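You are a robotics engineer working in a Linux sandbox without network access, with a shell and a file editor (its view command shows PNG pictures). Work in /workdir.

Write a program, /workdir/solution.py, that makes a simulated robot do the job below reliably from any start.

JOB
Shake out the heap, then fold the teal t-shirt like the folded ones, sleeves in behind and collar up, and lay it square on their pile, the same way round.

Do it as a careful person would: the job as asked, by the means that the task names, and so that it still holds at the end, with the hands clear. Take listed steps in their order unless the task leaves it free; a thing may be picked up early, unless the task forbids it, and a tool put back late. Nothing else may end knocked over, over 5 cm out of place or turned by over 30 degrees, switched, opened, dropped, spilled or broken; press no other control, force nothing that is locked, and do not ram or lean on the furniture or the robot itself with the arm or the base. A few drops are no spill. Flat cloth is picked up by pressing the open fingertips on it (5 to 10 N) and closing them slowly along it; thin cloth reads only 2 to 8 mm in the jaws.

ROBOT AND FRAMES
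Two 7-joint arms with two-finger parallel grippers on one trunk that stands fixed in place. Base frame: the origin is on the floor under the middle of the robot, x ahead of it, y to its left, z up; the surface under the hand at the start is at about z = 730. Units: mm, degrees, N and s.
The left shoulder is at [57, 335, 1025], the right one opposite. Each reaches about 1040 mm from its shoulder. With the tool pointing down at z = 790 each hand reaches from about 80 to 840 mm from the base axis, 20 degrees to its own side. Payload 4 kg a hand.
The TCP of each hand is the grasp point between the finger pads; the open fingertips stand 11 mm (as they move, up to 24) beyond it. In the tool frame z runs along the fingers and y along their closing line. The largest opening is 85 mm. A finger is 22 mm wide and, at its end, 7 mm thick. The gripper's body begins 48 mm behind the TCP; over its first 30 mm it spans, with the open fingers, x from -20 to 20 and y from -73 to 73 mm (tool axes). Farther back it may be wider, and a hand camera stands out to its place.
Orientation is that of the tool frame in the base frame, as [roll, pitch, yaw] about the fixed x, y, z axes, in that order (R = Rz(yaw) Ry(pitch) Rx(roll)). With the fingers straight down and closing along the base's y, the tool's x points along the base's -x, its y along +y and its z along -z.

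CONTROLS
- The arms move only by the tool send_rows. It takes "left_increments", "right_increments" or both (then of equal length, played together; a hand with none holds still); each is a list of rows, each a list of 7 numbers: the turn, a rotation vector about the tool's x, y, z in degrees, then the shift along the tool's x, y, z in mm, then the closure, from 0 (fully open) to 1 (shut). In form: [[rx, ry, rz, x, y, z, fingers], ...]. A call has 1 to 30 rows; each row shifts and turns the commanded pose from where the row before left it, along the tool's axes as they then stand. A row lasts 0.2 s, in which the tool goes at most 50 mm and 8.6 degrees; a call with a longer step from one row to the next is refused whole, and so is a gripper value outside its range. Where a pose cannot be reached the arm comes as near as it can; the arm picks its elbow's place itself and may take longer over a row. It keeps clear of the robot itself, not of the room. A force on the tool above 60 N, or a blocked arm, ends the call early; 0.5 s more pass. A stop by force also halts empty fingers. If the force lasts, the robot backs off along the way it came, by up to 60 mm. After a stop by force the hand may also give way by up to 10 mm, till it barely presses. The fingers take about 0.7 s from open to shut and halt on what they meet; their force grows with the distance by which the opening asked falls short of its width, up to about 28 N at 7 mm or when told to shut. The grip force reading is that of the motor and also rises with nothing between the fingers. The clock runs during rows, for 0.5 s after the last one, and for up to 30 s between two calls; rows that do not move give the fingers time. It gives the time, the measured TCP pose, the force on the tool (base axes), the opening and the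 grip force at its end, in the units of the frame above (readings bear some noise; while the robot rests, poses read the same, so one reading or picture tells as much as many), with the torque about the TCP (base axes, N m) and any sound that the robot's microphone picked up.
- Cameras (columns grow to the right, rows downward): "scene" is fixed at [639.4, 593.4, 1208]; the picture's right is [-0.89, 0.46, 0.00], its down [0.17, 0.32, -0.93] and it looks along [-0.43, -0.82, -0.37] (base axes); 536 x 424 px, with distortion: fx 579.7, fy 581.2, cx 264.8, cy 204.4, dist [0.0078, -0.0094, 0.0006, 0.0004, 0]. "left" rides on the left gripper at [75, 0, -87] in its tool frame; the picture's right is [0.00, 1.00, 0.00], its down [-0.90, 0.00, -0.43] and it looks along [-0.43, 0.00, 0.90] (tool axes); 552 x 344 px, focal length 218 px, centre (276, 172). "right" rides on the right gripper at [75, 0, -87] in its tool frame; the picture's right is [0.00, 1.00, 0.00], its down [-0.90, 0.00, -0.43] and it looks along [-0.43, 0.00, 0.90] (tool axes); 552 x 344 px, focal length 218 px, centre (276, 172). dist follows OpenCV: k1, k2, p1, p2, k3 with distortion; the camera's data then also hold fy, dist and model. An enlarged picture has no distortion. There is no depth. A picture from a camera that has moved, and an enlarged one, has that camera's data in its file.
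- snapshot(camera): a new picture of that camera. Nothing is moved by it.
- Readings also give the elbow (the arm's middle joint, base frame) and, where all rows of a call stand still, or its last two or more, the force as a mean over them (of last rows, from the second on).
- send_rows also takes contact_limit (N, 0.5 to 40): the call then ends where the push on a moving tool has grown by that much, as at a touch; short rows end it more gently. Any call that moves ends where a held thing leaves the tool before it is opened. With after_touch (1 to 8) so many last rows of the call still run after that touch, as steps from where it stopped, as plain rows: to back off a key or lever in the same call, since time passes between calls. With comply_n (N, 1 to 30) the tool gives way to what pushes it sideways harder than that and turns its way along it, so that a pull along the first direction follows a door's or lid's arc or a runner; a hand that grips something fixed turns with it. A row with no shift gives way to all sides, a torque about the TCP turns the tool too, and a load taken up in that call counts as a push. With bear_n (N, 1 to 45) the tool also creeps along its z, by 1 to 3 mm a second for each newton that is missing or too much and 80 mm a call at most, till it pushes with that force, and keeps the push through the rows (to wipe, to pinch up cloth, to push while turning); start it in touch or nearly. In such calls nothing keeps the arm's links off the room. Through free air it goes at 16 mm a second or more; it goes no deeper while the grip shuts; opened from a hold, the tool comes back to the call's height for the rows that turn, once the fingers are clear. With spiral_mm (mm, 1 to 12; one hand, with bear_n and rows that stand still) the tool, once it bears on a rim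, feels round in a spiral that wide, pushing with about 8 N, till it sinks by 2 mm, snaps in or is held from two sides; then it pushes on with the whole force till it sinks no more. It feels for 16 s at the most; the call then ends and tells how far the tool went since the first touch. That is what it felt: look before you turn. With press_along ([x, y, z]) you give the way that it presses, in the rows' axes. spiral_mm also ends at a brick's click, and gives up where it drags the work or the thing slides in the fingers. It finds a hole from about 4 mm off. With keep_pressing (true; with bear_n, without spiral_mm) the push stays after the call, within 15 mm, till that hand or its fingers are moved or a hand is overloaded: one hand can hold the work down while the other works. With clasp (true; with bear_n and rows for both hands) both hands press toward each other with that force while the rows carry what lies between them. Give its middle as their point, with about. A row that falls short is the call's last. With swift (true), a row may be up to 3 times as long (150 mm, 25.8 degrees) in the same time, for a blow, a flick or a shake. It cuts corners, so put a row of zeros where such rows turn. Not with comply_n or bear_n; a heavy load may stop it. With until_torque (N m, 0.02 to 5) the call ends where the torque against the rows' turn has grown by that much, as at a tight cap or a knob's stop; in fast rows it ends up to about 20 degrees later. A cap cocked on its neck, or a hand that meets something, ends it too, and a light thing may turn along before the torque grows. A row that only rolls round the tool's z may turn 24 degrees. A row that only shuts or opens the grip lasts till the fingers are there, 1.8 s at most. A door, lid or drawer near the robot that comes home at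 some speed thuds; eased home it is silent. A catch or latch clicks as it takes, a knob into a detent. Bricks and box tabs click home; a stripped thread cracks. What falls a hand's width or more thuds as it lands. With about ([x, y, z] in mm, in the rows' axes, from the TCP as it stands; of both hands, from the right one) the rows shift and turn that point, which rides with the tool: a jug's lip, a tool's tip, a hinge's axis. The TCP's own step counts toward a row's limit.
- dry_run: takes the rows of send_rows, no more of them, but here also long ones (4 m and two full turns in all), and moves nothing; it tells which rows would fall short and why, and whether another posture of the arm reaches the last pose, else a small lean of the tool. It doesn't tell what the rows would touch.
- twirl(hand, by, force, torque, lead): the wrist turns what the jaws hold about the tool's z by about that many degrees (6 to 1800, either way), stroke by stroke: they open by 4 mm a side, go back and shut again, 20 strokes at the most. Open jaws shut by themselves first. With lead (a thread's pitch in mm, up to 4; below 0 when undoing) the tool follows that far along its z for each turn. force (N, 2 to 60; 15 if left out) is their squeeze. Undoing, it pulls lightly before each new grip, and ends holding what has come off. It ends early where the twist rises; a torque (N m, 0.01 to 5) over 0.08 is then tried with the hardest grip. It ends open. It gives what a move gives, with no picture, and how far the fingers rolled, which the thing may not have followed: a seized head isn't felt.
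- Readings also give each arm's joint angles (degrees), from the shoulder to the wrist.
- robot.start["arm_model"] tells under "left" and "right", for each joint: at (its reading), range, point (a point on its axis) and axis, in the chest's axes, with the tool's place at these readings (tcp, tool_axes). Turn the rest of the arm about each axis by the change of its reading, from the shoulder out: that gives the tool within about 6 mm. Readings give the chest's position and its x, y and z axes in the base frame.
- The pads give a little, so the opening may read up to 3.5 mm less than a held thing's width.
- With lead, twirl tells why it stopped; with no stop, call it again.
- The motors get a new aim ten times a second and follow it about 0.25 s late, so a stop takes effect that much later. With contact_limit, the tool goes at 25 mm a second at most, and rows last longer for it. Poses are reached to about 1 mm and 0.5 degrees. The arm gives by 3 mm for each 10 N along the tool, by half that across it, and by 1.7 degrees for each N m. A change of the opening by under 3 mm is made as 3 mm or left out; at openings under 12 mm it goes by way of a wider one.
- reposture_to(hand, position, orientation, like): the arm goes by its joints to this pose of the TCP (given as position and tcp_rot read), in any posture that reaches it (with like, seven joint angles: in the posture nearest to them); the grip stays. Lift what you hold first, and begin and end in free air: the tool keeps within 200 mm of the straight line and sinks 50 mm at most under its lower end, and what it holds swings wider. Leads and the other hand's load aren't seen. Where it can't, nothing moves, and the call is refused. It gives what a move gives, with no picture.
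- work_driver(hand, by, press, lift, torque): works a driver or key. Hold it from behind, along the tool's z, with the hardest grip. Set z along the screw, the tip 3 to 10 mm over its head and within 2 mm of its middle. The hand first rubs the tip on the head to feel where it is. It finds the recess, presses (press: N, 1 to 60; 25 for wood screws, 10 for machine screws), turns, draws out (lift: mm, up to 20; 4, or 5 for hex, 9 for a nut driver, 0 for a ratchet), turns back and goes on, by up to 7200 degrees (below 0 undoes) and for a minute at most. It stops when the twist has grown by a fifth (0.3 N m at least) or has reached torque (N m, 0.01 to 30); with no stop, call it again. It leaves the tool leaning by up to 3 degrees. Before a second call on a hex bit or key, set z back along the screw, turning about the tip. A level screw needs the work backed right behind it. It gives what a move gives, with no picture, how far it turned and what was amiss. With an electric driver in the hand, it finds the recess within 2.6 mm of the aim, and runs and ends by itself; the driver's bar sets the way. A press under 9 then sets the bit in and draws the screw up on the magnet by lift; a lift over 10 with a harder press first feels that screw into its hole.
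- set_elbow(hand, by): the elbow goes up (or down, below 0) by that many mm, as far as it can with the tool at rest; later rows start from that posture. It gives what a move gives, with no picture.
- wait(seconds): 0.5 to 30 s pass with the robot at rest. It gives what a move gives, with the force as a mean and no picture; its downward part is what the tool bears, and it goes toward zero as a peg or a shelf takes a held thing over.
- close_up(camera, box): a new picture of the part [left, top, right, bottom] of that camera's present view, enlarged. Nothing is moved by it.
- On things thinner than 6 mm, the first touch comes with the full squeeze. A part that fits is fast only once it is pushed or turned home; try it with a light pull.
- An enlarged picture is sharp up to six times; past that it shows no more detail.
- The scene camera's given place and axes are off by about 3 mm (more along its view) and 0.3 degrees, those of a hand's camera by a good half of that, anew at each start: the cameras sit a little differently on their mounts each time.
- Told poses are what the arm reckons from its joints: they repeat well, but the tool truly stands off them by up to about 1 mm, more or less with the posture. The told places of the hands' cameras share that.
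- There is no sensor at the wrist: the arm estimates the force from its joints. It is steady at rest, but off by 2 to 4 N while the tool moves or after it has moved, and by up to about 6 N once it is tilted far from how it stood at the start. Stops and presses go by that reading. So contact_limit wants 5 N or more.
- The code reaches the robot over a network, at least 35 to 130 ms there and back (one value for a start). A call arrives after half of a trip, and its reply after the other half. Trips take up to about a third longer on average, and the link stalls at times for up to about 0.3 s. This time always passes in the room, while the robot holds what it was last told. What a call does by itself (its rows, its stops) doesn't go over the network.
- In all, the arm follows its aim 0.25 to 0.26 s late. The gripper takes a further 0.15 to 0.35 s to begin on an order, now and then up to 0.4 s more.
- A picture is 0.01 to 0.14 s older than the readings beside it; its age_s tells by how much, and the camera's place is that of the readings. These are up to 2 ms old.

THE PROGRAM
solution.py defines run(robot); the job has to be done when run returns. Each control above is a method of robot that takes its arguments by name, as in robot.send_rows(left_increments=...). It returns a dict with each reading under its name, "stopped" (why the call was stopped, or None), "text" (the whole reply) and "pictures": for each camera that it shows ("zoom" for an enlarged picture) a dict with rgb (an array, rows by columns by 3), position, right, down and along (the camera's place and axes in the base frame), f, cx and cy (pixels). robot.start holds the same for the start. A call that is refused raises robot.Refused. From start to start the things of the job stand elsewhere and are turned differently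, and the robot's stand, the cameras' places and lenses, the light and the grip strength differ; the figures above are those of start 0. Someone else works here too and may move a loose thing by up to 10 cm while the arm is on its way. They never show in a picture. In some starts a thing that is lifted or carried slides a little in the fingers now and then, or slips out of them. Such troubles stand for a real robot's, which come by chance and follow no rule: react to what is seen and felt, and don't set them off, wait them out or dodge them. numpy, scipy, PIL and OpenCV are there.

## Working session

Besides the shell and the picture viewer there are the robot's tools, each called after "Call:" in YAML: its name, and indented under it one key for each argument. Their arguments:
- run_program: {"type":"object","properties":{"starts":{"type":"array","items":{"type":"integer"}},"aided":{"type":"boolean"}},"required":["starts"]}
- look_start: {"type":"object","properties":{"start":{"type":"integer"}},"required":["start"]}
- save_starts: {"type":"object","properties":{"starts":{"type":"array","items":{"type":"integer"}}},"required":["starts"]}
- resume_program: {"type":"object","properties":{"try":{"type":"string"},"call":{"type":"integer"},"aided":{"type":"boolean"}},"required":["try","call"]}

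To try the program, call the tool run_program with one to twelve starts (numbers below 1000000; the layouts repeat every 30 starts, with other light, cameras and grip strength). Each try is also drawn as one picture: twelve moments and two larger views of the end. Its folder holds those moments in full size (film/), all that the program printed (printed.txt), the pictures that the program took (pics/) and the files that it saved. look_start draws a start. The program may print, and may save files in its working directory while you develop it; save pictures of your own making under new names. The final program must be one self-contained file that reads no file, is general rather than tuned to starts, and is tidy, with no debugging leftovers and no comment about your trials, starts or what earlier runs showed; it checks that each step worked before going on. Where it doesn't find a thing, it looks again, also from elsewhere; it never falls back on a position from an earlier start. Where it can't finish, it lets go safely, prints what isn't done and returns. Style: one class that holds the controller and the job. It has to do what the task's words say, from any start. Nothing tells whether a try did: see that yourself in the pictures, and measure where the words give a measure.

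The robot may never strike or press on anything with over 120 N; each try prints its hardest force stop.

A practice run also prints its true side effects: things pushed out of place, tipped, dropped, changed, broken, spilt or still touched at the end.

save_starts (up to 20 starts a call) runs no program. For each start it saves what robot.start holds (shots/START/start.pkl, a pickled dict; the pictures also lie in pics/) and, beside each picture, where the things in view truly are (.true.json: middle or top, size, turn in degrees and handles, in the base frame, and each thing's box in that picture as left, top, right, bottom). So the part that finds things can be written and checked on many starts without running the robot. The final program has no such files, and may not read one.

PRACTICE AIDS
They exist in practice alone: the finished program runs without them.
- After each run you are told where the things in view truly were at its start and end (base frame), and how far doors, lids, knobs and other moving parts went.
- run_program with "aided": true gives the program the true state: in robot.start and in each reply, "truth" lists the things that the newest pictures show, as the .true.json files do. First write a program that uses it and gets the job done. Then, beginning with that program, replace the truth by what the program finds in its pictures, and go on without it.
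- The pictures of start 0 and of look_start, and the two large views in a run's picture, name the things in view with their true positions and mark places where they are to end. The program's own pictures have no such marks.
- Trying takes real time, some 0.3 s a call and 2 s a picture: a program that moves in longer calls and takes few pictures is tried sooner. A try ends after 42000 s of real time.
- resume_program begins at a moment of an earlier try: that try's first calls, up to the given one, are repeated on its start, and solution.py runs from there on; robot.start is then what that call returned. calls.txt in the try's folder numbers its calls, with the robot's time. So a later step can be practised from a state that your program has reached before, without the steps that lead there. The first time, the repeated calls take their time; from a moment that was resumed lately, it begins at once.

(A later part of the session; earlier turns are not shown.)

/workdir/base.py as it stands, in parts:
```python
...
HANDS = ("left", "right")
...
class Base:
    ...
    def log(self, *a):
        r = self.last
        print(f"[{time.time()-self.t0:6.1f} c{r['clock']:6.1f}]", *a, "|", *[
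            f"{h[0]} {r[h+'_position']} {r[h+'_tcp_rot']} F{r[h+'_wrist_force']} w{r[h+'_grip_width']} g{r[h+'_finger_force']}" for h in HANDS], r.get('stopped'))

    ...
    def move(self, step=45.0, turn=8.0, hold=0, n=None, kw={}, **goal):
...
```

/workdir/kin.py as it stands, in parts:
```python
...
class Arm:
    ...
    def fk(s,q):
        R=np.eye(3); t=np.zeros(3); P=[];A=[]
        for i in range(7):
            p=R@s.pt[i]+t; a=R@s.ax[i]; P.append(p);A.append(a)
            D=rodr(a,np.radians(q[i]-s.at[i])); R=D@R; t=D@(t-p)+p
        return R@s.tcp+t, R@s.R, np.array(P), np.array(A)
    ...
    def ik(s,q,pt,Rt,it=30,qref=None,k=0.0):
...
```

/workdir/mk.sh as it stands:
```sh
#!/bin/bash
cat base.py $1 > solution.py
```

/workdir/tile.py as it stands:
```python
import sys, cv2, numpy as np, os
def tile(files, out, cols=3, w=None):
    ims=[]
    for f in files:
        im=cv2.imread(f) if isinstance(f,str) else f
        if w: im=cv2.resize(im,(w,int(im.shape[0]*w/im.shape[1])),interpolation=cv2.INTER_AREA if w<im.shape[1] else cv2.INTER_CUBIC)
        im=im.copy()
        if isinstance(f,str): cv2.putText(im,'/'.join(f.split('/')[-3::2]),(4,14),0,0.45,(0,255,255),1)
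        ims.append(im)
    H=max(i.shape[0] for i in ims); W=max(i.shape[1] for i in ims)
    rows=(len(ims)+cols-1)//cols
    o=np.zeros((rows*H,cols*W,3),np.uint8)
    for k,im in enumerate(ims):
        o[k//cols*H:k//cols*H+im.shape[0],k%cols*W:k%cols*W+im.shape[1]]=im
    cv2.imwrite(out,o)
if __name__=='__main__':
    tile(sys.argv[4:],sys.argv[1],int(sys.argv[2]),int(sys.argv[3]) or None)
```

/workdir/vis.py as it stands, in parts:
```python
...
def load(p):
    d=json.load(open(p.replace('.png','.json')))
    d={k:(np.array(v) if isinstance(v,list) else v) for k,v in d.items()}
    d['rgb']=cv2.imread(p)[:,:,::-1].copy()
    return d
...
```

View /workdir/tmp/a.png

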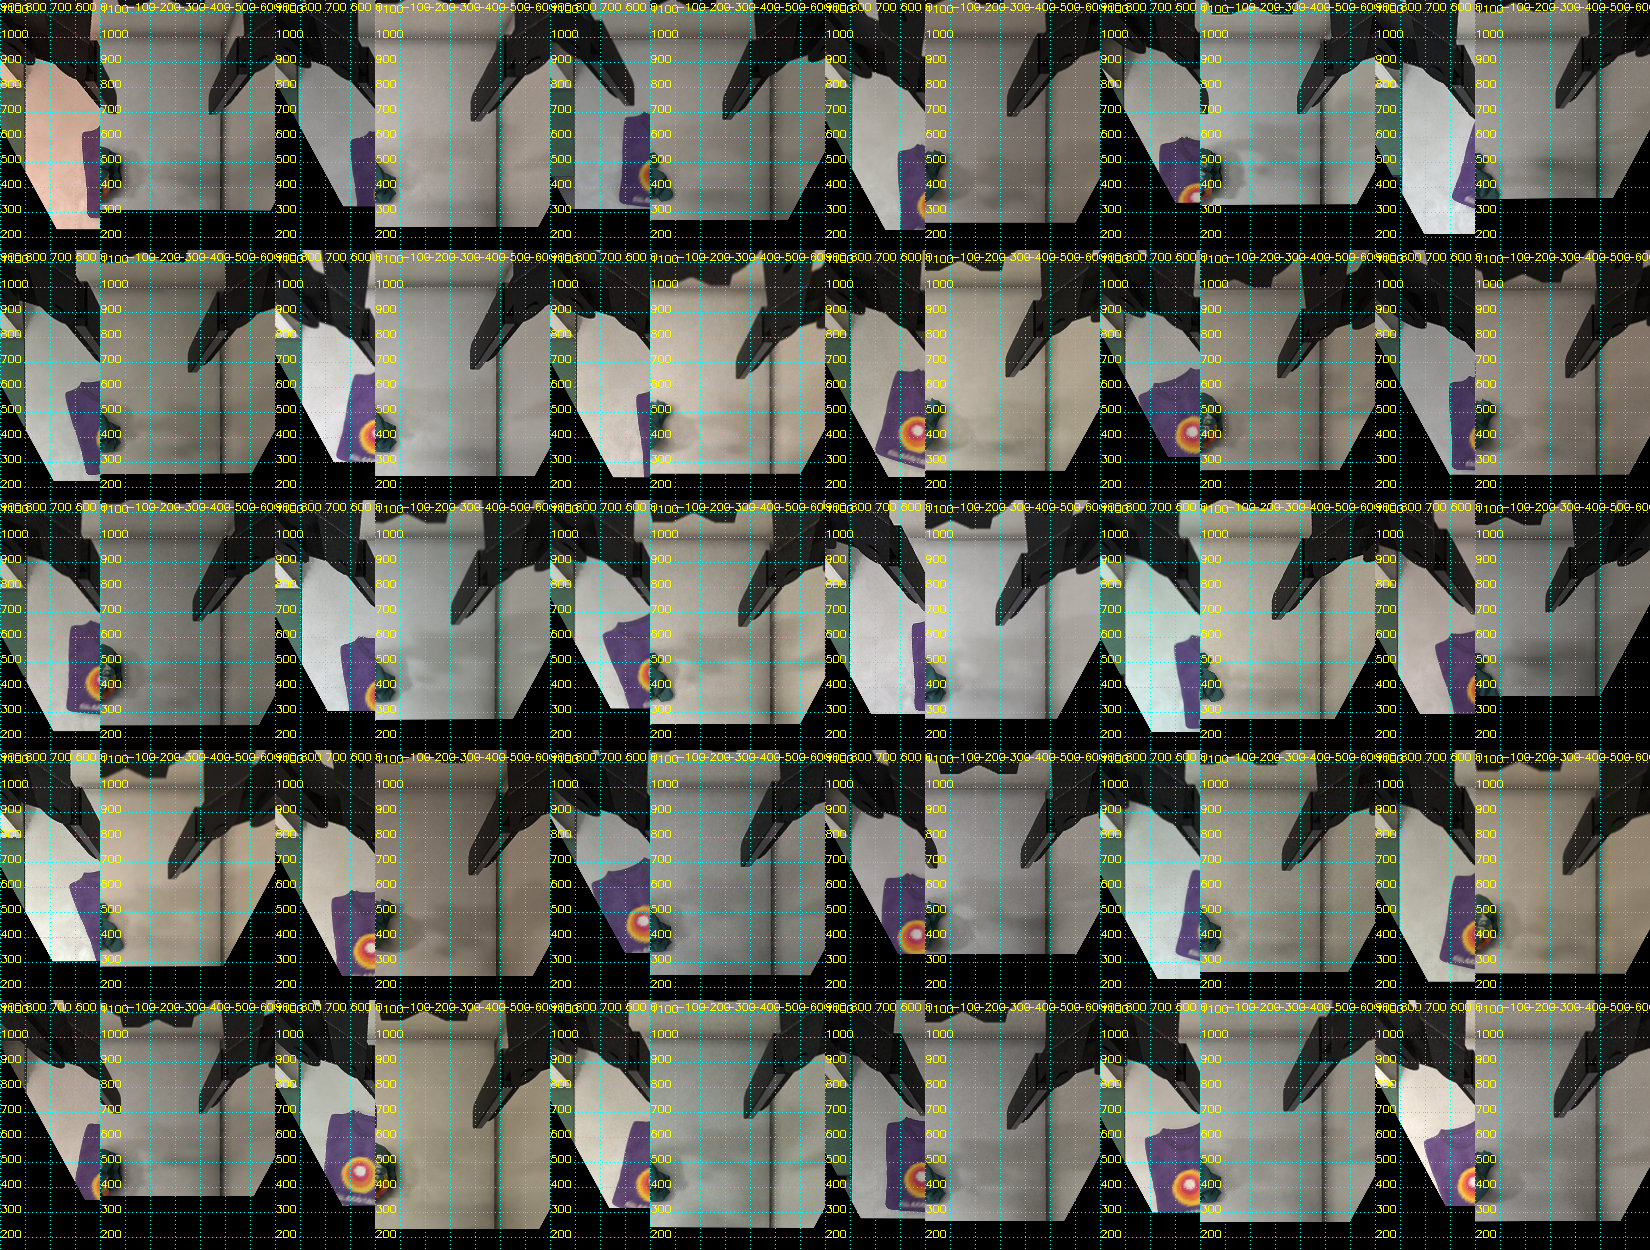

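```bash
cd /workdir; python3 - <<'E'
import pickle, numpy as np
from kin import *
for i in range(30):
    s=pickle.load(open(f'/workdir/shots/{i}/start.pkl','rb'))
    if i in (2,) or i<2: print(i,s['left_joint angles'],s['left_position'],s['left_tcp_rot'],s['left_elbow'])
DOWN=np.diag([-1.,1,-1])
def ori(az,tilt,spin): return Rot.from_euler('ZYZ',[az,-tilt,spin],degrees=True).as_matrix()@DOWN
np.set_printoptions(suppress=True,precision=0)
for h,sg in (('left',1),('right',-1)):
    a=Arm(h)
    qref=np.array([0,20,0,80,0,80,0.])
    for p,o in [((450,0,900),(0,0,180)),((450,0,1300),(0,25,180)),((450,0,1450),(0,45,180)),((520,0,1700),(-36*sg,90,180)),((520,0,1780),(-36*sg,110,180)),((550,0,1800),(-36*sg,120,180)),
                ((550,0,800),(-45*sg,70,180)),((550,0,1000),(-45*sg,90,180)),((550,0,1300),(-45*sg,90,180)),((400,150*sg,900),(-45*sg,90,180)),((400,150*sg,1200),(-45*sg,90,180)),
                ((850,-400*sg,745),(0,0,180)),((850,-400*sg,745),(-40*sg,30,180)),((850,400*sg,745),(0,0,180)),((950,200*sg,745),(0,30,180)),((220,400*sg,745),(0,0,180)),((220,0,745),(0,0,180)),((220,-300*sg,745),(0,0,180))]:
        q0=qref.copy(); 
        p0,R0,_,_=a.fk(q0)
        q,e,er,P=a.ik(q0,np.array(p,float),ori(*o),80,qref,0.2)
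        print(h,p,o,q,'err',round(e),round(er),'elbow',P[3],'wrist',P[5])
E
```

```text
0 [-30.5, 25.3, -79.0, 82.9, 24.9, 91.8, 133.4] [416.7, 195.4, 1111.0] [180.0, 0.1, -179.9] [204.0, 427.8, 1407.9]
1 [-14.3, 23.5, -39.0, 86.0, 15.0, 75.8, 154.0] [488.5, 237.4, 1027.0] [180.0, 0.0, -180.0] [217.9, 377.0, 1412.1]
2 [32.5, 22.1, 55.9, 77.5, -18.2, 89.7, -158.5] [497.1, 358.0, 1099.5] [180.0, 0.0, 180.0] [201.9, 248.8, 1413.0]
left (450, 0, 900) (0, 0, 180) [ 39.  35.  -1.  86.   1.  59. -41.] err 0 0 elbow [ 249.  181. 1370.] wrist [ 450.    0. 1209.]
left (450, 0, 1300) (0, 25, 180) [ 51.  21.  -1.  38.  20. 104. -44.] err 0 0 elbow [ 158.  216. 1418.] wrist [ 319.    0. 1581.]
left (450, 0, 1450) (0, 45, 180) [ 65.  29.  57.   2. -10. 116. -29.] err 4 1 elbow [ 155.  147. 1392.] wrist [ 228.    4. 1662.]
left (520, 0, 1700) (-36, 90, 180) [31. 12. -9. 22.  5. 57. -1.] err 0 0 elbow [ 136.  291. 1437.] wrist [ 270.  182. 1700.]
left (520, 0, 1780) (-36, 110, 180) [ 28.   9. -12.  33.   6.  28.  -2.] err 0 0 elbow [ 122.  304. 1440.] wrist [ 285.  171. 1674.]
left (550, 0, 1800) (-36, 120, 180) [ 24.  13. -14.  36.   1.  12.   3.] err 0 0 elbow [ 145.  298. 1436.] wrist [ 333.  158. 1645.]
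left (550, 0, 800) (-45, 70, 180) [  7.  67. -21. 128.  20. -74.  24.] err 0 0 elbow [ 444.  291. 1192.] wrist [344. 206. 906.]
left (550, 0, 1000) (-45, 90, 180) [  52.   54.   42.  137. -162.  104.  149.] err 0 0 elbow [ 276.   61. 1266.] wrist [ 331.  219. 1000.]
left (550, 0, 1300) (-45, 90, 180) [  18.    2.   -4.  116. -138.   35.  144.] err 0 0 elbow [  76.  331. 1445.] wrist [ 331.  219. 1300.]
left (400, 150, 900) (-45, 90, 180) [  14.   60.   39.  145. -113.  117.  175.] err 84 14 elbow [ 416.  246. 1232.] wrist [298. 388. 978.]
left (400, 150, 1200) (-45, 90, 180) [-109.  -32.  -52.  145.  -99.  117.  126.] err 10 2 elbow [ 126.  115. 1381.] wrist [ 191.  375. 1216.]
left (850, -400, 745) (0, 0, 180) [  45.   91.  133.    2. -133.   60.  -44.] err 183 31 elbow [ 369.   44. 1015.] wrist [ 600. -169. 1014.]
left (850, -400, 745) (-40, 30, 180) [  45.   94.  140.    2. -138.   42.   -5.] err 122 16 elbow [367.  44. 990.] wrist [ 596. -171.  971.]
left (850, 400, 745) (0, 0, 180) [  -3.   88.  127.    2. -127.   88.    4.] err 28 6 elbow [ 479.  367. 1037.] wrist [ 792.  395. 1052.]
left (950, 200, 745) (0, 30, 180) [ 11.  90.  51.   2. -46.  58. -11.] err 6 1 elbow [ 475.  258. 1021.] wrist [ 784.  202. 1010.]
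left (220, 400, 745) (0, 0, 180) [-72.  82. -89. 145.  81.  82. -73.] err 32 5 elbow [ 180.  728. 1092.] wrist [ 271.  428. 1058.]
left (220, 0, 745) (0, 0, 180) [ 71.  39.   9. 122. -17.  20. -47.] err 0 0 elbow [ 154.   81. 1351.] wrist [ 220.    0. 1054.]
left (220, -300, 745) (0, 0, 180) [ 78.  64.   5.  56.  -5.  60. -73.] err 0 0 elbow [ 146.  -37. 1211.] wrist [ 220. -300. 1054.]
right (450, 0, 900) (0, 0, 180) [ 39.  35.  -1.  86.   1.  59. -41.] err 0 0 elbow [ 249. -181. 1370.] wrist [ 450.   -0. 1210.]
right (450, 0, 1300) (0, 25, 180) [ 51.  21.  -1.  38.  20. 104. -44.] err 0 0 elbow [ 159. -216. 1418.] wrist [ 319.   -0. 1581.]
right (450, 0, 1450) (0, 45, 180) [ 65.  29.  58.   2. -11. 116. -29.] err 4 1 elbow [ 155. -147. 1392.] wrist [ 228.   -4. 1662.]
right (520, 0, 1700) (36, 90, 180) [31. 12. -9. 21.  5. 57. -1.] err 0 0 elbow [ 136. -291. 1437.] wrist [ 270. -182. 1700.]
right (520, 0, 1780) (36, 110, 180) [ 28.   9. -12.  33.   6.  28.  -2.] err 0 0 elbow [ 122. -304. 1440.] wrist [ 285. -171. 1674.]
right (550, 0, 1800) (36, 120, 180) [ 24.  13. -14.  36.   1.  12.   3.] err 0 0 elbow [ 146. -298. 1436.] wrist [ 333. -158. 1645.]
right (550, 0, 800) (45, 70, 180) [  7.  67. -21. 128.  20. -74.  24.] err 0 0 elbow [ 444. -291. 1192.] wrist [ 345. -206.  906.]
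right (550, 0, 1000) (45, 90, 180) [  52.   54.   42.  137. -163.  104.  149.] err 0 0 elbow [ 276.  -61. 1266.] wrist [ 331. -219. 1000.]
right (550, 0, 1300) (45, 90, 180) [  18.    2.   -4.  116. -138.   35.  144.] err 0 0 elbow [  76. -331. 1445.] wrist [ 331. -219. 1300.]
right (400, -150, 900) (45, 90, 180) [  14.   60.   39.  145. -114.  117.  175.] err 84 14 elbow [ 416. -246. 1232.] wrist [ 298. -387.  978.]
right (400, -150, 1200) (45, 90, 180) [-109.  -32.  -52.  145.  -99.  117.  126.] err 10 2 elbow [ 126. -115. 1381.] wrist [ 191. -375. 1216.]
right (850, 400, 745) (0, 0, 180) [  45.   91.  133.    2. -133.   60.  -44.] err 183 31 elbow [ 369.  -44. 1015.] wrist [ 600.  169. 1014.]
right (850, 400, 745) (40, 30, 180) [  45.   94.  140.    2. -138.   42.   -5.] err 122 16 elbow [367. -44. 990.] wrist [596. 171. 971.]
right (850, -400, 745) (0, 0, 180) [  -3.   88.  126.    2. -126.   88.    5.] err 28 6 elbow [ 479. -367. 1037.] wrist [ 792. -395. 1052.]
right (950, -200, 745) (0, 30, 180) [ 11.  90.  52.   2. -46.  58. -11.] err 6 1 elbow [ 475. -258. 1021.] wrist [ 784. -203. 1010.]
right (220, -400, 745) (0, 0, 180) [-72.  81. -88. 145.  81.  80. -73.] err 32 5 elbow [ 180. -726. 1100.] wrist [ 271. -428. 1058.]
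right (220, 0, 745) (0, 0, 180) [ 71.  39.   9. 122. -17.  20. -47.] err 0 0 elbow [ 154.  -81. 1351.] wrist [ 220.   -0. 1055.]
right (220, 300, 745) (0, 0, 180) [ 78.  64.   5.  56.  -5.  60. -73.] err 0 0 elbow [ 146.   37. 1211.] wrist [ 220.  300. 1055.]
```

```bash
cd /workdir; cat >> base.py <<'E'


SH = {"left": np.array([57.0, 335, 1025]), "right": np.array([57.0, -335, 1025])}


def ori(az, tilt, spin):
    return Rot.from_euler("ZYZ", [az, -tilt, spin], degrees=True).as_matrix() @ DOWN


def inplane(h, p, tilt, spin=180):
    d = np.array(p) - SH[h]
    return (p, ori(np.degrees(np.arctan2(d[1], d[0])), tilt, spin))
E
cat > e2.py <<'E'

def run(robot):
    b = Base(robot)
    print('wall', time.time())
    def rep():
        r=b.last
        for h in HANDS: print('    ',h, r[h+'_joint angles'], r[h+'_elbow'])
        for l in r['text'].split('\n'):
            if not l.startswith(('left_','right_','chest','clock')) and 'allow' not in l: print('     !!',l)
    def mv(**k):
        try: b.move(**k)
        except robot.Refused as e: print('REFUSED',e)
        rep()
    for h,s in (('left',1),('right',-1)):
        p,R=inplane(h,[450,200*s,1150],10)
        b.last=robot.reposture_to(hand=h,position=[float(v) for v in p],orientation=[float(v) for v in Rot.from_matrix(R).as_euler('xyz',degrees=True)],like=[20,15,0,70,0,90,0]); b.log('repost'); rep()
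    SW=dict(kw=dict(swift=True),step=120,turn=18)
    mv(left=([500,200,1330],ori(0,30,180)),right=([500,-200,1330],ori(0,30,180)),**SW)
    for h in HANDS: robot.snapshot(camera=h)
    mv(left=inplane('left',[520,300,1200],15),right=inplane('right',[600,100,1750],105),**SW)
    robot.snapshot(camera='right')
    mv(left=inplane('left',[500,350,1200],15),right=inplane('right',[450,-380,1050],10))
    robot.snapshot(camera='right')
    mv(left=inplane('left',[600,-100,1750],105),right=inplane('right',[400,-380,1000],0),**SW)
    robot.snapshot(camera='left')
    mv(left=inplane('left',[400,400,1100],10),right=inplane('right',[300,-380,800],0),**SW)
    mv(left=inplane('left',[400,450,1400],60),right=inplane('right',[400,-400,1400],60),**SW)
    mv(left=inplane('left',[850,300,1000],50),right=inplane('right',[850,-400,1000],50),**SW)
    mv(left=inplane('left',[250,200,900],0),right=inplane('right',[250,-400,900],0),**SW)
    mv(left=([700,-200,950],ori(0,0,150)),right=([400,-200,950],ori(0,0,210)),**SW)
    robot.snapshot(camera='scene')
    print('wall', time.time())
E
./mk.sh e2.py
```

```text
(no output)
```

Call:
run_program:
  starts: [0,1,2,3]

```text
start 0: the program ran to its end; ended at 46 s after 17 calls; force stops 0; side effects: none; picture: runs/005_start0/film.png
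truly, at the start (base frame, mm): teal t-shirt middle [446.0, 8.0, 774.0], its own corners (two of the hem, then the upper outer ends) [[540.0, 15.0, 733.0], [436.0, -11.0, 732.0], [527.0, 133.0, 742.0], [515.0, -52.0, 731.0]], the middle of its top edge [337.0, 39.0, 734.0], 12% lying open; folded purple t-shirt middle [466.0, 400.0, 759.0], turned -86.0 degrees; folded grey t-shirt middle [482.0, 408.0, 739.0], turned -89.0 degrees
truly, at the end (base frame, mm): teal t-shirt middle [446.0, 8.0, 774.0], its own corners (two of the hem, then the upper outer ends) [[540.0, 15.0, 733.0], [436.0, -11.0, 732.0], [527.0, 133.0, 742.0], [515.0, -52.0, 731.0]], the middle of its top edge [337.0, 39.0, 734.0], 12% lying open
 1.4] w85.1 g0.1 None
     left [-2.5, 6.9, 0.2, 72.7, 0.0, 85.3, 1.1] [111.1, 338.0, 1441.9]
     right [-5.6, 5.3, 2.4, 101.0, -0.5, 63.6, 2.0] [98.1, -339.0, 1444.0]
[  69.2 c  29.6] move | l [595.1, -76.1, 1720.1] [9.2, -78.8, 134.1] F[-1.7, 5.1, -0.8] w85.1 g0.0 r [400.3, -378.8, 1000.1] [-180.0, 0.0, -7.4] F[0.3, -0.1, -0.3] w85.1 g0.1 None
     left [37.0, 29.3, -17.0, 2.4, 18.2, 47.3, -3.1] [226.8, 210.9, 1393.1]
     right [-6.0, 7.9, 2.8, 107.0, -0.5, 65.1, 1.6] [117.0, -341.2, 1442.0]
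     !! left hand out of reach, approached as far as the arm can: row 6 (row 6: joint 4 at its end (1 is at the shoulder); short by 38.0 mm and 5.0 degrees)
[  79.6 c  34.4] move | l [403.0, 401.9, 1101.6] [-179.7, -10.1, 10.5] F[-0.2, 0.6, -1.3] w85.1 g0.0 r [300.0, -379.0, 800.1] [-179.7, 0.1, -10.5] F[0.9, 1.2, 0.4] w85.1 g0.1 None
     left [1.6, -2.5, 13.0, 99.6, 0.8, 72.9, 0.6] [43.1, 335.9, 1444.9]
     right [-11.0, 22.7, 1.6, 142.0, -3.7, 15.4, 5.6] [219.0, -366.0, 1413.0]
[  88.2 c  37.4] move | l [399.0, 451.0, 1399.1] [-179.8, -59.9, 18.2] F[-0.5, 0.6, -0.1] w85.1 g0.1 r [400.2, -399.1, 1399.8] [179.3, -60.1, -10.3] F[1.1, 1.3, -1.1] w85.1 g0.1 None
     left [-3.0, -26.5, 6.0, 87.4, 11.7, 59.6, -8.6] [-127.1, 325.9, 1402.1]
     right [-8.1, -27.6, 1.4, 87.8, 2.2, 59.7, -1.1] [-133.1, -308.0, 1398.0]
[  93.9 c  39.4] move | l [852.2, 301.2, 1005.9] [179.8, -50.5, -2.1] F[0.0, 2.1, -0.7] w85.1 g0.1 r [850.0, -398.5, 1002.8] [-179.8, -50.1, -4.8] F[0.3, 0.1, 0.3] w85.1 g0.0 None
     left [-1.4, 40.9, -5.8, 76.1, 13.0, 13.0, -10.3] [335.0, 342.0, 1343.1]
     right [-6.6, 41.0, -2.5, 75.9, 4.2, 13.2, -2.8] [332.9, -367.0, 1343.0]
[ 100.4 c  42.1] move | l [249.6, 199.4, 900.4] [179.7, 0.3, -35.0] F[-0.6, 0.8, -1.0] w85.1 g0.0 r [249.1, -399.2, 898.3] [-180.0, 0.2, -18.6] F[1.2, 1.1, 0.7] w85.1 g0.0 None
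     left [4.9, 4.6, -30.4, 134.4, 3.0, 42.0, -2.5] [91.1, 334.1, 1443.9]
     right [-17.4, -0.5, 3.1, 139.7, 0.0, 41.0, 1.9] [55.1, -334.1, 1446.0]
[ 111.0 c  46.1] move | l [602.6, -114.3, 938.3] [-179.9, -0.3, -31.1] F[-0.6, 0.6, -0.4] w85.1 g0.1 r [375.1, -233.2, 941.1] [-180.0, 0.2, 21.6] F[0.7, -0.6, 0.0] w85.1 g0.0 None
     left [38.7, 70.9, -19.7, 4.3, 19.4, 104.7, -9.1] [373.1, 85.8, 1164.1]
     right [3.8, 11.5, -15.3, 115.4, 3.7, 53.7, 0.6] [143.1, -330.0, 1437.0]
     !! left hand out of reach, approached as far as the arm can: row 5 (row 5: joint 4 at its end (1 is at the shoulder); short by 29.0 mm and 0.0 degrees)
wall 1798564242.572155

start 1: the program ran to its end; ended at 46 s after 17 calls; force stops 0; side effects: none; picture: runs/005_start1/film.png
truly, at the start (base frame, mm): teal t-shirt middle [430.0, 28.0, 784.0], its own corners (two of the hem, then the upper outer ends) [[348.0, 67.0, 732.0], [373.0, 50.0, 732.0], [342.0, -20.0, 756.0], [353.0, -13.0, 731.0]], the middle of its top edge [460.0, 19.0, 817.0], 10% lying open; folded purple t-shirt middle [446.0, 415.0, 759.0], turned -86.0 degrees; folded grey t-shirt middle [461.0, 424.0, 739.0], turned -88.0 degrees
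truly, at the end (base frame, mm): teal t-shirt middle [430.0, 28.0, 784.0], its own corners (two of the hem, then the upper outer ends) [[348.0, 67.0, 732.0], [373.0, 50.0, 732.0], [342.0, -20.0, 756.0], [353.0, -13.0, 731.0]], the middle of its top edge [460.0, 19.0, 817.0], 10% lying open
3] w85.2 g0.0 None
     left [-3.1, 7.3, -0.2, 72.1, -0.3, 86.0, 0.8] [112.9, 337.8, 1442.1]
     right [-3.4, 5.5, 5.3, 101.0, -1.4, 63.7, 3.0] [100.0, -338.0, 1444.1]
[  67.7 c  30.6] move | l [593.3, -76.7, 1720.5] [8.8, -78.9, 134.5] F[0.4, -2.0, -0.4] w85.2 g0.2 r [400.6, -379.7, 999.8] [179.8, 0.0, -7.4] F[-0.6, -0.7, 1.7] w85.2 g0.1 None
     left [37.6, 29.8, -17.7, 1.1, 19.4, 48.2, -2.9] [228.0, 208.2, 1391.1]
     right [-3.5, 7.9, 5.5, 107.0, -0.6, 65.1, 1.8] [117.8, -338.9, 1442.1]
     !! left hand out of reach, approached as far as the arm can: row 6 (row 6: joint 4 at its end (1 is at the shoulder); short by 38.0 mm and 5.0 degrees)
[  76.9 c  34.7] move | l [403.2, 402.4, 1100.6] [180.0, -10.2, 10.5] F[0.2, 0.6, -0.4] w85.2 g0.0 r [300.2, -380.0, 800.7] [-179.9, -0.2, -10.5] F[0.8, -0.6, 1.0] w85.2 g0.0 None
     left [-0.5, -2.5, 11.3, 99.8, 0.2, 72.5, 1.3] [43.0, 335.0, 1445.1]
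     right [-9.6, 22.5, 3.4, 142.2, -5.5, 15.2, 7.6] [217.9, -361.9, 1413.1]
[  82.7 c  37.5] move | l [400.8, 448.7, 1399.3] [-179.6, -60.3, 18.2] F[1.1, -0.3, 1.2] w85.2 g0.0 r [401.6, -399.2, 1399.4] [-180.0, -60.0, -10.8] F[0.9, -1.6, -2.4] w85.2 g0.1 None
     left [-3.2, -26.5, 5.4, 87.6, 12.1, 59.1, -9.3] [-126.9, 325.0, 1402.1]
     right [-6.0, -27.4, 2.2, 87.8, 3.4, 59.6, -2.2] [-133.0, -314.8, 1398.1]
[  88.4 c  39.5] move | l [848.2, 297.8, 999.8] [179.6, -49.7, -2.3] F[0.9, -1.6, 0.0] w85.2 g0.0 r [849.1, -401.2, 1000.0] [179.7, -49.8, -4.3] F[0.7, -1.5, 0.0] w85.2 g0.0 None
     left [-1.6, 40.9, -6.6, 76.6, 14.2, 13.3, -11.2] [335.0, 343.2, 1343.0]
     right [-6.2, 41.0, -1.3, 76.0, 0.8, 13.2, 0.4] [334.2, -365.0, 1342.1]
[  92.8 c  41.6] move | l [250.6, 201.5, 897.6] [-179.8, -0.2, -34.8] F[2.0, 1.6, -0.1] w85.2 g0.1 r [249.9, -396.8, 898.4] [180.0, -0.1, -18.8] F[0.7, -1.1, -1.3] w85.2 g0.0 None
     left [4.2, 4.7, -31.3, 135.2, 4.0, 40.7, -3.6] [90.9, 334.0, 1444.1]
     right [-14.1, -0.8, 5.7, 139.9, 0.1, 40.9, 0.9] [53.1, -333.9, 1445.9]
[ 106.1 c  46.2] move | l [601.4, -114.8, 939.3] [179.8, -0.1, -31.2] F[1.1, 0.8, 0.0] w85.2 g0.0 r [375.5, -233.5, 941.5] [-179.8, 0.2, 21.7] F[-2.7, -2.3, -0.6] w85.2 g0.1 None
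     left [39.1, 72.2, -20.7, 1.1, 20.4, 106.7, -8.4] [374.0, 82.2, 1156.1]
     right [6.0, 11.3, -12.4, 115.5, 2.7, 53.7, 2.0] [141.1, -327.1, 1437.9]
     !! left hand out of reach, approached as far as the arm can: row 5 (row 5: joint 4 at its end (1 is at the shoulder); short by 30.0 mm and 0.0 degrees)
wall 1798564237.9188268

start 2: the program ran to its end; ended at 45 s after 17 calls; force stops 0; side effects: none; picture: runs/005_start2/film.png
truly, at the start (base frame, mm): teal t-shirt middle [430.0, 53.0, 774.0], its own corners (two of the hem, then the upper outer ends) [[336.0, 45.0, 733.0], [440.0, 71.0, 732.0], [349.0, -73.0, 742.0], [361.0, 112.0, 731.0]], the middle of its top edge [539.0, 21.0, 734.0], 12% lying open; folded purple t-shirt middle [512.0, 457.0, 759.0], turned -95.0 degrees; folded grey t-shirt middle [529.0, 454.0, 739.0], turned -97.0 degrees
truly, at the end (base frame, mm): teal t-shirt middle [430.0, 53.0, 774.0], its own corners (two of the hem, then the upper outer ends) [[336.0, 45.0, 733.0], [440.0, 71.0, 732.0], [349.0, -73.0, 742.0], [361.0, 112.0, 731.0]], the middle of its top edge [539.0, 21.0, 734.0], 12% lying open
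] F[1.6, 0.9, 0.5] w85.1 g0.0 None
     left [0.5, 6.8, 4.2, 72.9, -1.2, 85.2, 1.8] [110.0, 335.0, 1443.0]
     right [2.1, 4.9, 10.6, 101.8, -1.5, 63.4, 2.3] [96.9, -334.1, 1444.0]
[  67.0 c  29.0] move | l [595.9, -72.5, 1714.9] [11.3, -80.1, 132.1] F[0.8, 1.4, 2.0] w85.1 g0.0 r [401.0, -380.8, 999.5] [179.9, -0.3, -7.6] F[0.7, -0.6, 2.1] w85.1 g0.1 None
     left [36.7, 29.1, -13.7, 2.1, 14.4, 49.1, -2.8] [226.9, 212.9, 1393.0]
     right [1.1, 7.7, 11.0, 107.3, -1.5, 64.8, 2.9] [118.0, -333.9, 1442.0]
     !! left hand out of reach, approached as far as the arm can: row 6 (row 6: joint 4 at its end (1 is at the shoulder); short by 45.0 mm and 6.0 degrees)
[  76.3 c  33.6] move | l [401.2, 398.9, 1099.9] [179.9, -10.0, 10.9] F[0.6, 0.1, 0.7] w85.1 g0.0 r [298.8, -379.8, 800.8] [179.7, 0.2, -10.5] F[0.7, 0.5, 1.6] w85.1 g0.3 None
     left [12.5, -3.2, 23.0, 100.4, 1.2, 72.6, -0.5] [40.8, 340.0, 1445.1]
     right [-5.9, 22.5, 7.3, 142.2, -9.0, 15.8, 10.8] [220.0, -352.0, 1413.0]
[  84.0 c  36.4] move | l [399.6, 450.8, 1398.7] [179.7, -60.1, 18.6] F[3.4, 0.6, 0.4] w85.1 g0.1 r [399.5, -402.6, 1399.6] [-179.4, -59.8, -11.2] F[-0.4, -0.2, 1.1] w85.1 g0.0 None
     left [7.4, -27.2, 8.9, 87.7, 20.0, 61.0, -15.7] [-129.1, 360.1, 1399.0]
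     right [-0.6, -27.7, 4.5, 87.5, 7.1, 60.4, -5.0] [-135.0, -334.0, 1398.1]
[  88.2 c  38.5] move | l [849.3, 301.0, 1000.8] [-179.8, -50.0, -2.6] F[2.6, -1.0, 2.4] w85.1 g0.0 r [852.0, -399.1, 1004.4] [179.6, -50.4, -4.3] F[0.8, 0.7, 0.4] w85.1 g0.4 None
     left [1.3, 40.6, -1.1, 76.8, 1.4, 12.6, -0.5] [333.9, 328.8, 1344.0]
     right [-3.6, 40.9, 2.8, 75.8, -8.2, 13.0, 7.5] [335.0, -353.0, 1343.0]
[  93.1 c  41.0] move | l [249.4, 200.1, 900.6] [-180.0, 0.1, -35.1] F[3.0, 1.4, 1.9] w85.1 g0.1 r [248.4, -400.0, 899.3] [-179.9, 0.3, -18.6] F[1.4, 0.5, 2.0] w85.1 g0.1 None
     left [14.8, 3.7, -20.2, 134.9, 2.0, 41.8, -1.4] [86.0, 329.0, 1445.1]
     right [-7.1, -1.0, 13.8, 139.8, 0.2, 41.4, 2.1] [53.0, -335.1, 1445.9]
[ 105.5 c  45.0] move | l [602.6, -113.5, 937.9] [179.7, 0.0, -31.0] F[0.9, 1.4, 1.3] w85.1 g0.0 r [375.8, -233.0, 941.4] [180.0, 0.2, 22.0] F[-0.8, 0.3, 0.6] w85.1 g0.0 None
     left [38.9, 72.1, -10.8, 1.1, 10.4, 106.8, -8.2] [375.1, 82.7, 1155.0]
     right [12.5, 11.0, -5.1, 115.5, 1.2, 53.7, 3.7] [139.0, -318.0, 1438.0]
     !! left hand out of reach, approached as far as the arm can: row 5 (row 5: joint 4 at its end (1 is at the shoulder); short by 30.0 mm and 0.0 degrees)
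wall 1798564236.2726402

start 3: the program ran to its end; ended at 45 s after 17 calls; force stops 0; side effects: none; picture: runs/005_start3/film.png
truly, at the start (base frame, mm): teal t-shirt middle [446.0, 32.0, 784.0], its own corners (two of the hem, then the upper outer ends) [[528.0, -7.0, 732.0], [503.0, 10.0, 732.0], [534.0, 80.0, 756.0], [523.0, 73.0, 731.0]], the middle of its top edge [416.0, 41.0, 817.0], 10% lying open; folded purple t-shirt middle [389.0, 443.0, 759.0], turned -89.0 degrees; folded grey t-shirt middle [406.0, 448.0, 739.0], turned -91.0 degrees
truly, at the end (base frame, mm): teal t-shirt middle [446.0, 32.0, 784.0], its own corners (two of the hem, then the upper outer ends) [[528.0, -7.0, 732.0], [503.0, 10.0, 732.0], [534.0, 80.0, 756.0], [523.0, 73.0, 731.0]], the middle of its top edge [416.0, 41.0, 817.0], 10% lying open
.5] w85.3 g0.1 None
     left [-3.2, 7.2, -0.2, 72.4, -0.4, 85.7, 1.2] [112.0, 338.0, 1442.1]
     right [-0.3, 5.1, 8.2, 101.5, -1.5, 63.7, 2.6] [98.9, -336.0, 1444.0]
[  68.9 c  29.5] move | l [592.0, -77.5, 1721.5] [7.6, -78.9, 135.6] F[-0.8, -0.5, -2.1] w85.3 g0.1 r [400.1, -379.9, 1000.4] [180.0, -0.3, -7.3] F[0.5, 0.1, 1.4] w85.3 g0.1 None
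     left [37.7, 29.7, -17.3, 1.2, 19.0, 48.2, -2.7] [226.9, 208.0, 1391.1]
     right [-1.1, 7.6, 8.6, 107.3, -1.3, 65.0, 2.8] [117.1, -336.9, 1442.1]
     !! left hand out of reach, approached as far as the arm can: row 6 (row 6: joint 4 at its end (1 is at the shoulder); short by 37.0 mm and 5.0 degrees)
[  79.9 c  34.1] move | l [404.1, 401.3, 1099.7] [179.8, -9.8, 10.7] F[-1.3, 0.4, 1.0] w85.3 g0.0 r [299.8, -379.7, 800.1] [-180.0, 0.1, -10.8] F[0.1, -1.3, 0.8] w85.3 g0.1 None
     left [1.2, -2.2, 13.0, 99.6, 0.1, 72.7, 1.1] [45.0, 335.9, 1444.9]
     right [-7.9, 22.7, 5.3, 142.1, -7.8, 15.5, 9.5] [221.1, -358.1, 1413.0]
[  86.1 c  37.1] move | l [397.1, 448.7, 1399.5] [-179.9, -60.2, 18.4] F[0.3, 3.2, 0.2] w85.3 g0.0 r [399.5, -399.4, 1399.5] [-179.9, -59.9, -10.8] F[-1.1, -2.3, 2.1] w85.3 g0.0 None
     left [-3.3, -26.9, 5.5, 87.7, 11.8, 59.4, -9.0] [-130.0, 324.1, 1400.1]
     right [-3.2, -27.7, 3.1, 87.7, 5.5, 60.1, -4.0] [-135.1, -324.0, 1398.1]
[  90.1 c  39.0] move | l [851.8, 299.8, 1003.2] [-179.7, -49.9, -2.7] F[0.3, 1.3, 1.9] w85.3 g0.0 r [851.6, -400.1, 1004.4] [179.9, -50.2, -4.5] F[-0.9, -2.3, 3.4] w85.3 g0.1 None
     left [-1.6, 41.1, -6.6, 75.7, 15.0, 13.8, -11.7] [335.9, 343.0, 1342.1]
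     right [-5.0, 41.0, 0.6, 75.5, -3.5, 13.5, 3.8] [334.0, -360.0, 1343.0]
[  94.0 c  40.9] move | l [248.7, 202.1, 896.1] [-179.5, -0.5, -34.9] F[0.5, 1.5, 0.6] w85.3 g0.1 r [249.6, -399.1, 897.8] [-179.6, -0.4, -18.8] F[0.2, -2.7, -0.1] w85.3 g0.0 None
     left [4.1, 4.5, -31.9, 135.8, 4.5, 40.0, -4.4] [89.9, 334.1, 1445.2]
     right [-10.6, -1.0, 10.3, 140.3, -0.3, 40.3, 2.3] [53.0, -334.1, 1445.9]
[ 104.2 c  44.8] move | l [602.0, -114.6, 935.1] [179.5, 0.2, -31.3] F[0.4, -1.4, -1.0] w85.3 g0.1 r [375.4, -232.6, 939.2] [-179.9, 0.6, 22.1] F[0.4, -2.3, -0.4] w85.3 g0.1 None
     left [38.9, 72.5, -20.9, 1.2, 20.3, 106.5, -8.2] [375.0, 83.0, 1154.1]
     right [9.6, 11.6, -8.5, 115.4, 2.0, 53.8, 2.9] [144.0, -320.9, 1437.0]
     !! left hand out of reach, approached as far as the arm can: row 5 (row 5: joint 4 at its end (1 is at the shoulder); short by 30.0 mm and 0.0 degrees)
wall 1798564236.1278524
```

```bash
cd /workdir; ls runs; grep -H wall runs/*/printed.txt; cat runs/*_start2/printed.txt | cut -c1-300
```

```text
002_start1
004_start0
005_start0
005_start1
005_start2
005_start3
runs/005_start0/printed.txt:wall 1798564130.2571945
runs/005_start0/printed.txt:wall 1798564242.572155
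runs/005_start1/printed.txt:wall 1798564130.5210278
runs/005_start1/printed.txt:wall 1798564237.9188268
runs/005_start2/printed.txt:wall 1798564129.6951897
runs/005_start2/printed.txt:wall 1798564236.2726402
runs/005_start3/printed.txt:wall 1798564130.7009408
runs/005_start3/printed.txt:wall 1798564236.1278524
wall 1798564129.6951897
[  18.1 c   8.7] repost | l [450.2, 199.4, 1149.5] [179.9, -9.8, -18.9] F[1.0, -0.1, -0.6] w85.1 g0.0 r [446.6, -110.0, 1074.9] [-180.0, -0.1, 180.0] F[-0.4, 0.3, -0.1] w85.1 g0.1 None
     left [14.1, 6.2, -4.7, 81.7, 0.4, 82.3, 0.2] [104.9, 323.9, 1443.0]
     right [10.1, 21.1, -29.0, 77.9, 10.1, 83.6, 141.4] [207.2, -310.1, 1418.9]
[  36.2 c  16.5] repost | l [450.3, 199.5, 1149.6] [179.9, -9.8, -18.8] F[2.4, -1.1, 0.1] w85.1 g0.1 r [449.9, -200.0, 1150.4] [179.8, -9.9, 19.2] F[-0.7, 0.4, 0.1] w85.1 g0.0 None
     left [14.1, 6.2, -4.7, 81.7, 0.4, 82.3, 0.2] [104.9, 323.9, 1443.0]
     right [13.0, 6.2, -6.1, 81.7, 0.9, 82.3, 0.1] [105.0, -324.9, 1443.0]
[  40.3 c  17.9] move | l [499.5, 199.8, 1330.9] [-179.8, -30.1, -0.2] F[0.0, 0.9, 2.0] w85.1 g0.1 r [500.2, -200.9, 1329.5] [-179.7, -30.1, -0.2] F[-0.1, 0.4, 0.1] w85.1 g0.0 None
     left [19.7, 5.5, -5.7, 55.0, 13.0, 91.8, -21.5] [99.2, 321.9, 1443.9]
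     right [18.3, 5.4, -6.8, 55.4, 12.6, 91.4, -21.6] [98.1, -322.9, 1443.9]
[  48.3 c  20.5] move | l [519.6, 300.9, 1199.0] [180.0, -15.2, -4.2] F[0.7, -0.9, 0.2] w85.1 g0.1 r [591.6, 73.2, 1710.9] [-13.7, -81.2, -130.9] F[-0.7, -0.2, 1.9] w85.1 g0.1 None
     left [4.4, 9.6, 1.4, 69.7, -0.6, 85.5, 1.1] [130.9, 330.0, 1439.9]
     right [38.4, 29.3, -17.0, 1.2, 21.3, 51.1, -4.7] [223.0, -208.1, 1393.1]
     !! right hand out of reach, approached as far as the arm can: row 5 (row 5: joint 4 at its end (1 is at the shoulder); short by 48.0 mm and 7.0 degrees)
[  59.0 c  25.5] move | l [500.1, 349.2, 1200.4] [179.8, -15.2, 1.8] F[2.4, -1.3, -0.4] w85.1 g0.1 r [449.7, -378.8, 1049.7] [-179.8, -10.1, -6.6] F[1.6, 0.9, 0.5] w85.1 g0.0 None
     left [0.5, 6.8, 4.2, 72.9, -1.2, 85.2, 1.8] [110.0, 335.0, 1443.0]
     right [2.1, 4.9, 10.6, 101.8, -1.5, 63.4, 2.3] [96.9, -334.1, 1444.0]
[  67.0 c  29.0] move | l [595.9, -72.5, 1714.9] [11.3, -80.1, 132.1] F[0.8, 1.4, 2.0] w85.1 g0.0 r [401.0, -380.8, 999.5] [179.9, -0.3, -7.6] F[0.7, -0.6, 2.1] w85.1 g0.1 None
     left [36.7, 29.1, -13.7, 2.1, 14.4, 49.1, -2.8] [226.9, 212.9, 1393.0]
     right [1.1, 7.7, 11.0, 107.3, -1.5, 64.8, 2.9] [118.0, -333.9, 1442.0]
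     !! left hand out of reach, approached as far as the arm can: row 6 (row 6: joint 4 at its end (1 is at the shoulder); short by 45.0 mm and 6.0 degrees)
[  76.3 c  33.6] move | l [401.2, 398.9, 1099.9] [179.9, -10.0, 10.9] F[0.6, 0.1, 0.7] w85.1 g0.0 r [298.8, -379.8, 800.8] [179.7, 0.2, -10.5] F[0.7, 0.5, 1.6] w85.1 g0.3 None
     left [12.5, -3.2, 23.0, 100.4, 1.2, 72.6, -0.5] [40.8, 340.0, 1445.1]
     right [-5.9, 22.5, 7.3, 142.2, -9.0, 15.8, 10.8] [220.0, -352.0, 1413.0]
[  84.0 c  36.4] move | l [399.6, 450.8, 1398.7] [179.7, -60.1, 18.6] F[3.4, 0.6, 0.4] w85.1 g0.1 r [399.5, -402.6, 1399.6] [-179.4, -59.8, -11.2] F[-0.4, -0.2, 1.1] w85.1 g0.0 None
     left [7.4, -27.2, 8.9, 87.7, 20.0, 61.0, -15.7] [-129.1, 360.1, 1399.0]
     right [-0.6, -27.7, 4.5, 87.5, 7.1, 60.4, -5.0] [-135.0, -334.0, 1398.1]
[  88.2 c  38.5] move | l [849.3, 301.0, 1000.8] [-179.8, -50.0, -2.6] F[2.6, -1.0, 2.4] w85.1 g0.0 r [852.0, -399.1, 1004.4] [179.6, -50.4, -4.3] F[0.8, 0.7, 0.4] w85.1 g0.4 None
     left [1.3, 40.6, -1.1, 76.8, 1.4, 12.6, -0.5] [333.9, 328.8, 1344.0]
     right [-3.6, 40.9, 2.8, 75.8, -8.2, 13.0, 7.5] [335.0, -353.0, 1343.0]
[  93.1 c  41.0] move | l [249.4, 200.1, 900.6] [-180.0, 0.1, -35.1] F[3.0, 1.4, 1.9] w85.1 g0.1 r [248.4, -400.0, 899.3] [-179.9, 0.3, -18.6] F[1.4, 0.5, 2.0] w85.1 g0.1 None
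     left [14.8, 3.7, -20.2, 134.9, 2.0, 41.8, -1.4] [86.0, 329.0, 1445.1]
     right [-7.1, -1.0, 13.8, 139.8, 0.2, 41.4, 2.1] [53.0, -335.1, 1445.9]
[ 105.5 c  45.0] move | l [602.6, -113.5, 937.9] [179.7, 0.0, -31.0] F[0.9, 1.4, 1.3] w85.1 g0.0 r [375.8, -233.0, 941.4] [180.0, 0.2, 22.0] F[-0.8, 0.3, 0.6] w85.1 g0.0 None
     left [38.9, 72.1, -10.8, 1.1, 10.4, 106.8, -8.2] [375.1, 82.7, 1155.0]
     right [12.5, 11.0, -5.1, 115.5, 1.2, 53.7, 3.7] [139.0, -318.0, 1438.0]
     !! left hand out of reach, approached as far as the arm can: row 5 (row 5: joint 4 at its end (1 is at the shoulder); short by 30.0 mm and 0.0 degrees)
wall 1798564236.2726402
```

```bash
cd /workdir; ls runs/005_start0/pics | grep png | tr '\n' ' '; python3 tile.py tmp/a.png 3 0 $(ls runs/005_start0/pics/*.png | tail -6)
```

```text
000_left.png 000_right.png 000_scene.png 006_left.png 007_right.png 009_right.png 012_right.png 014_left.png 022_scene.png 
```

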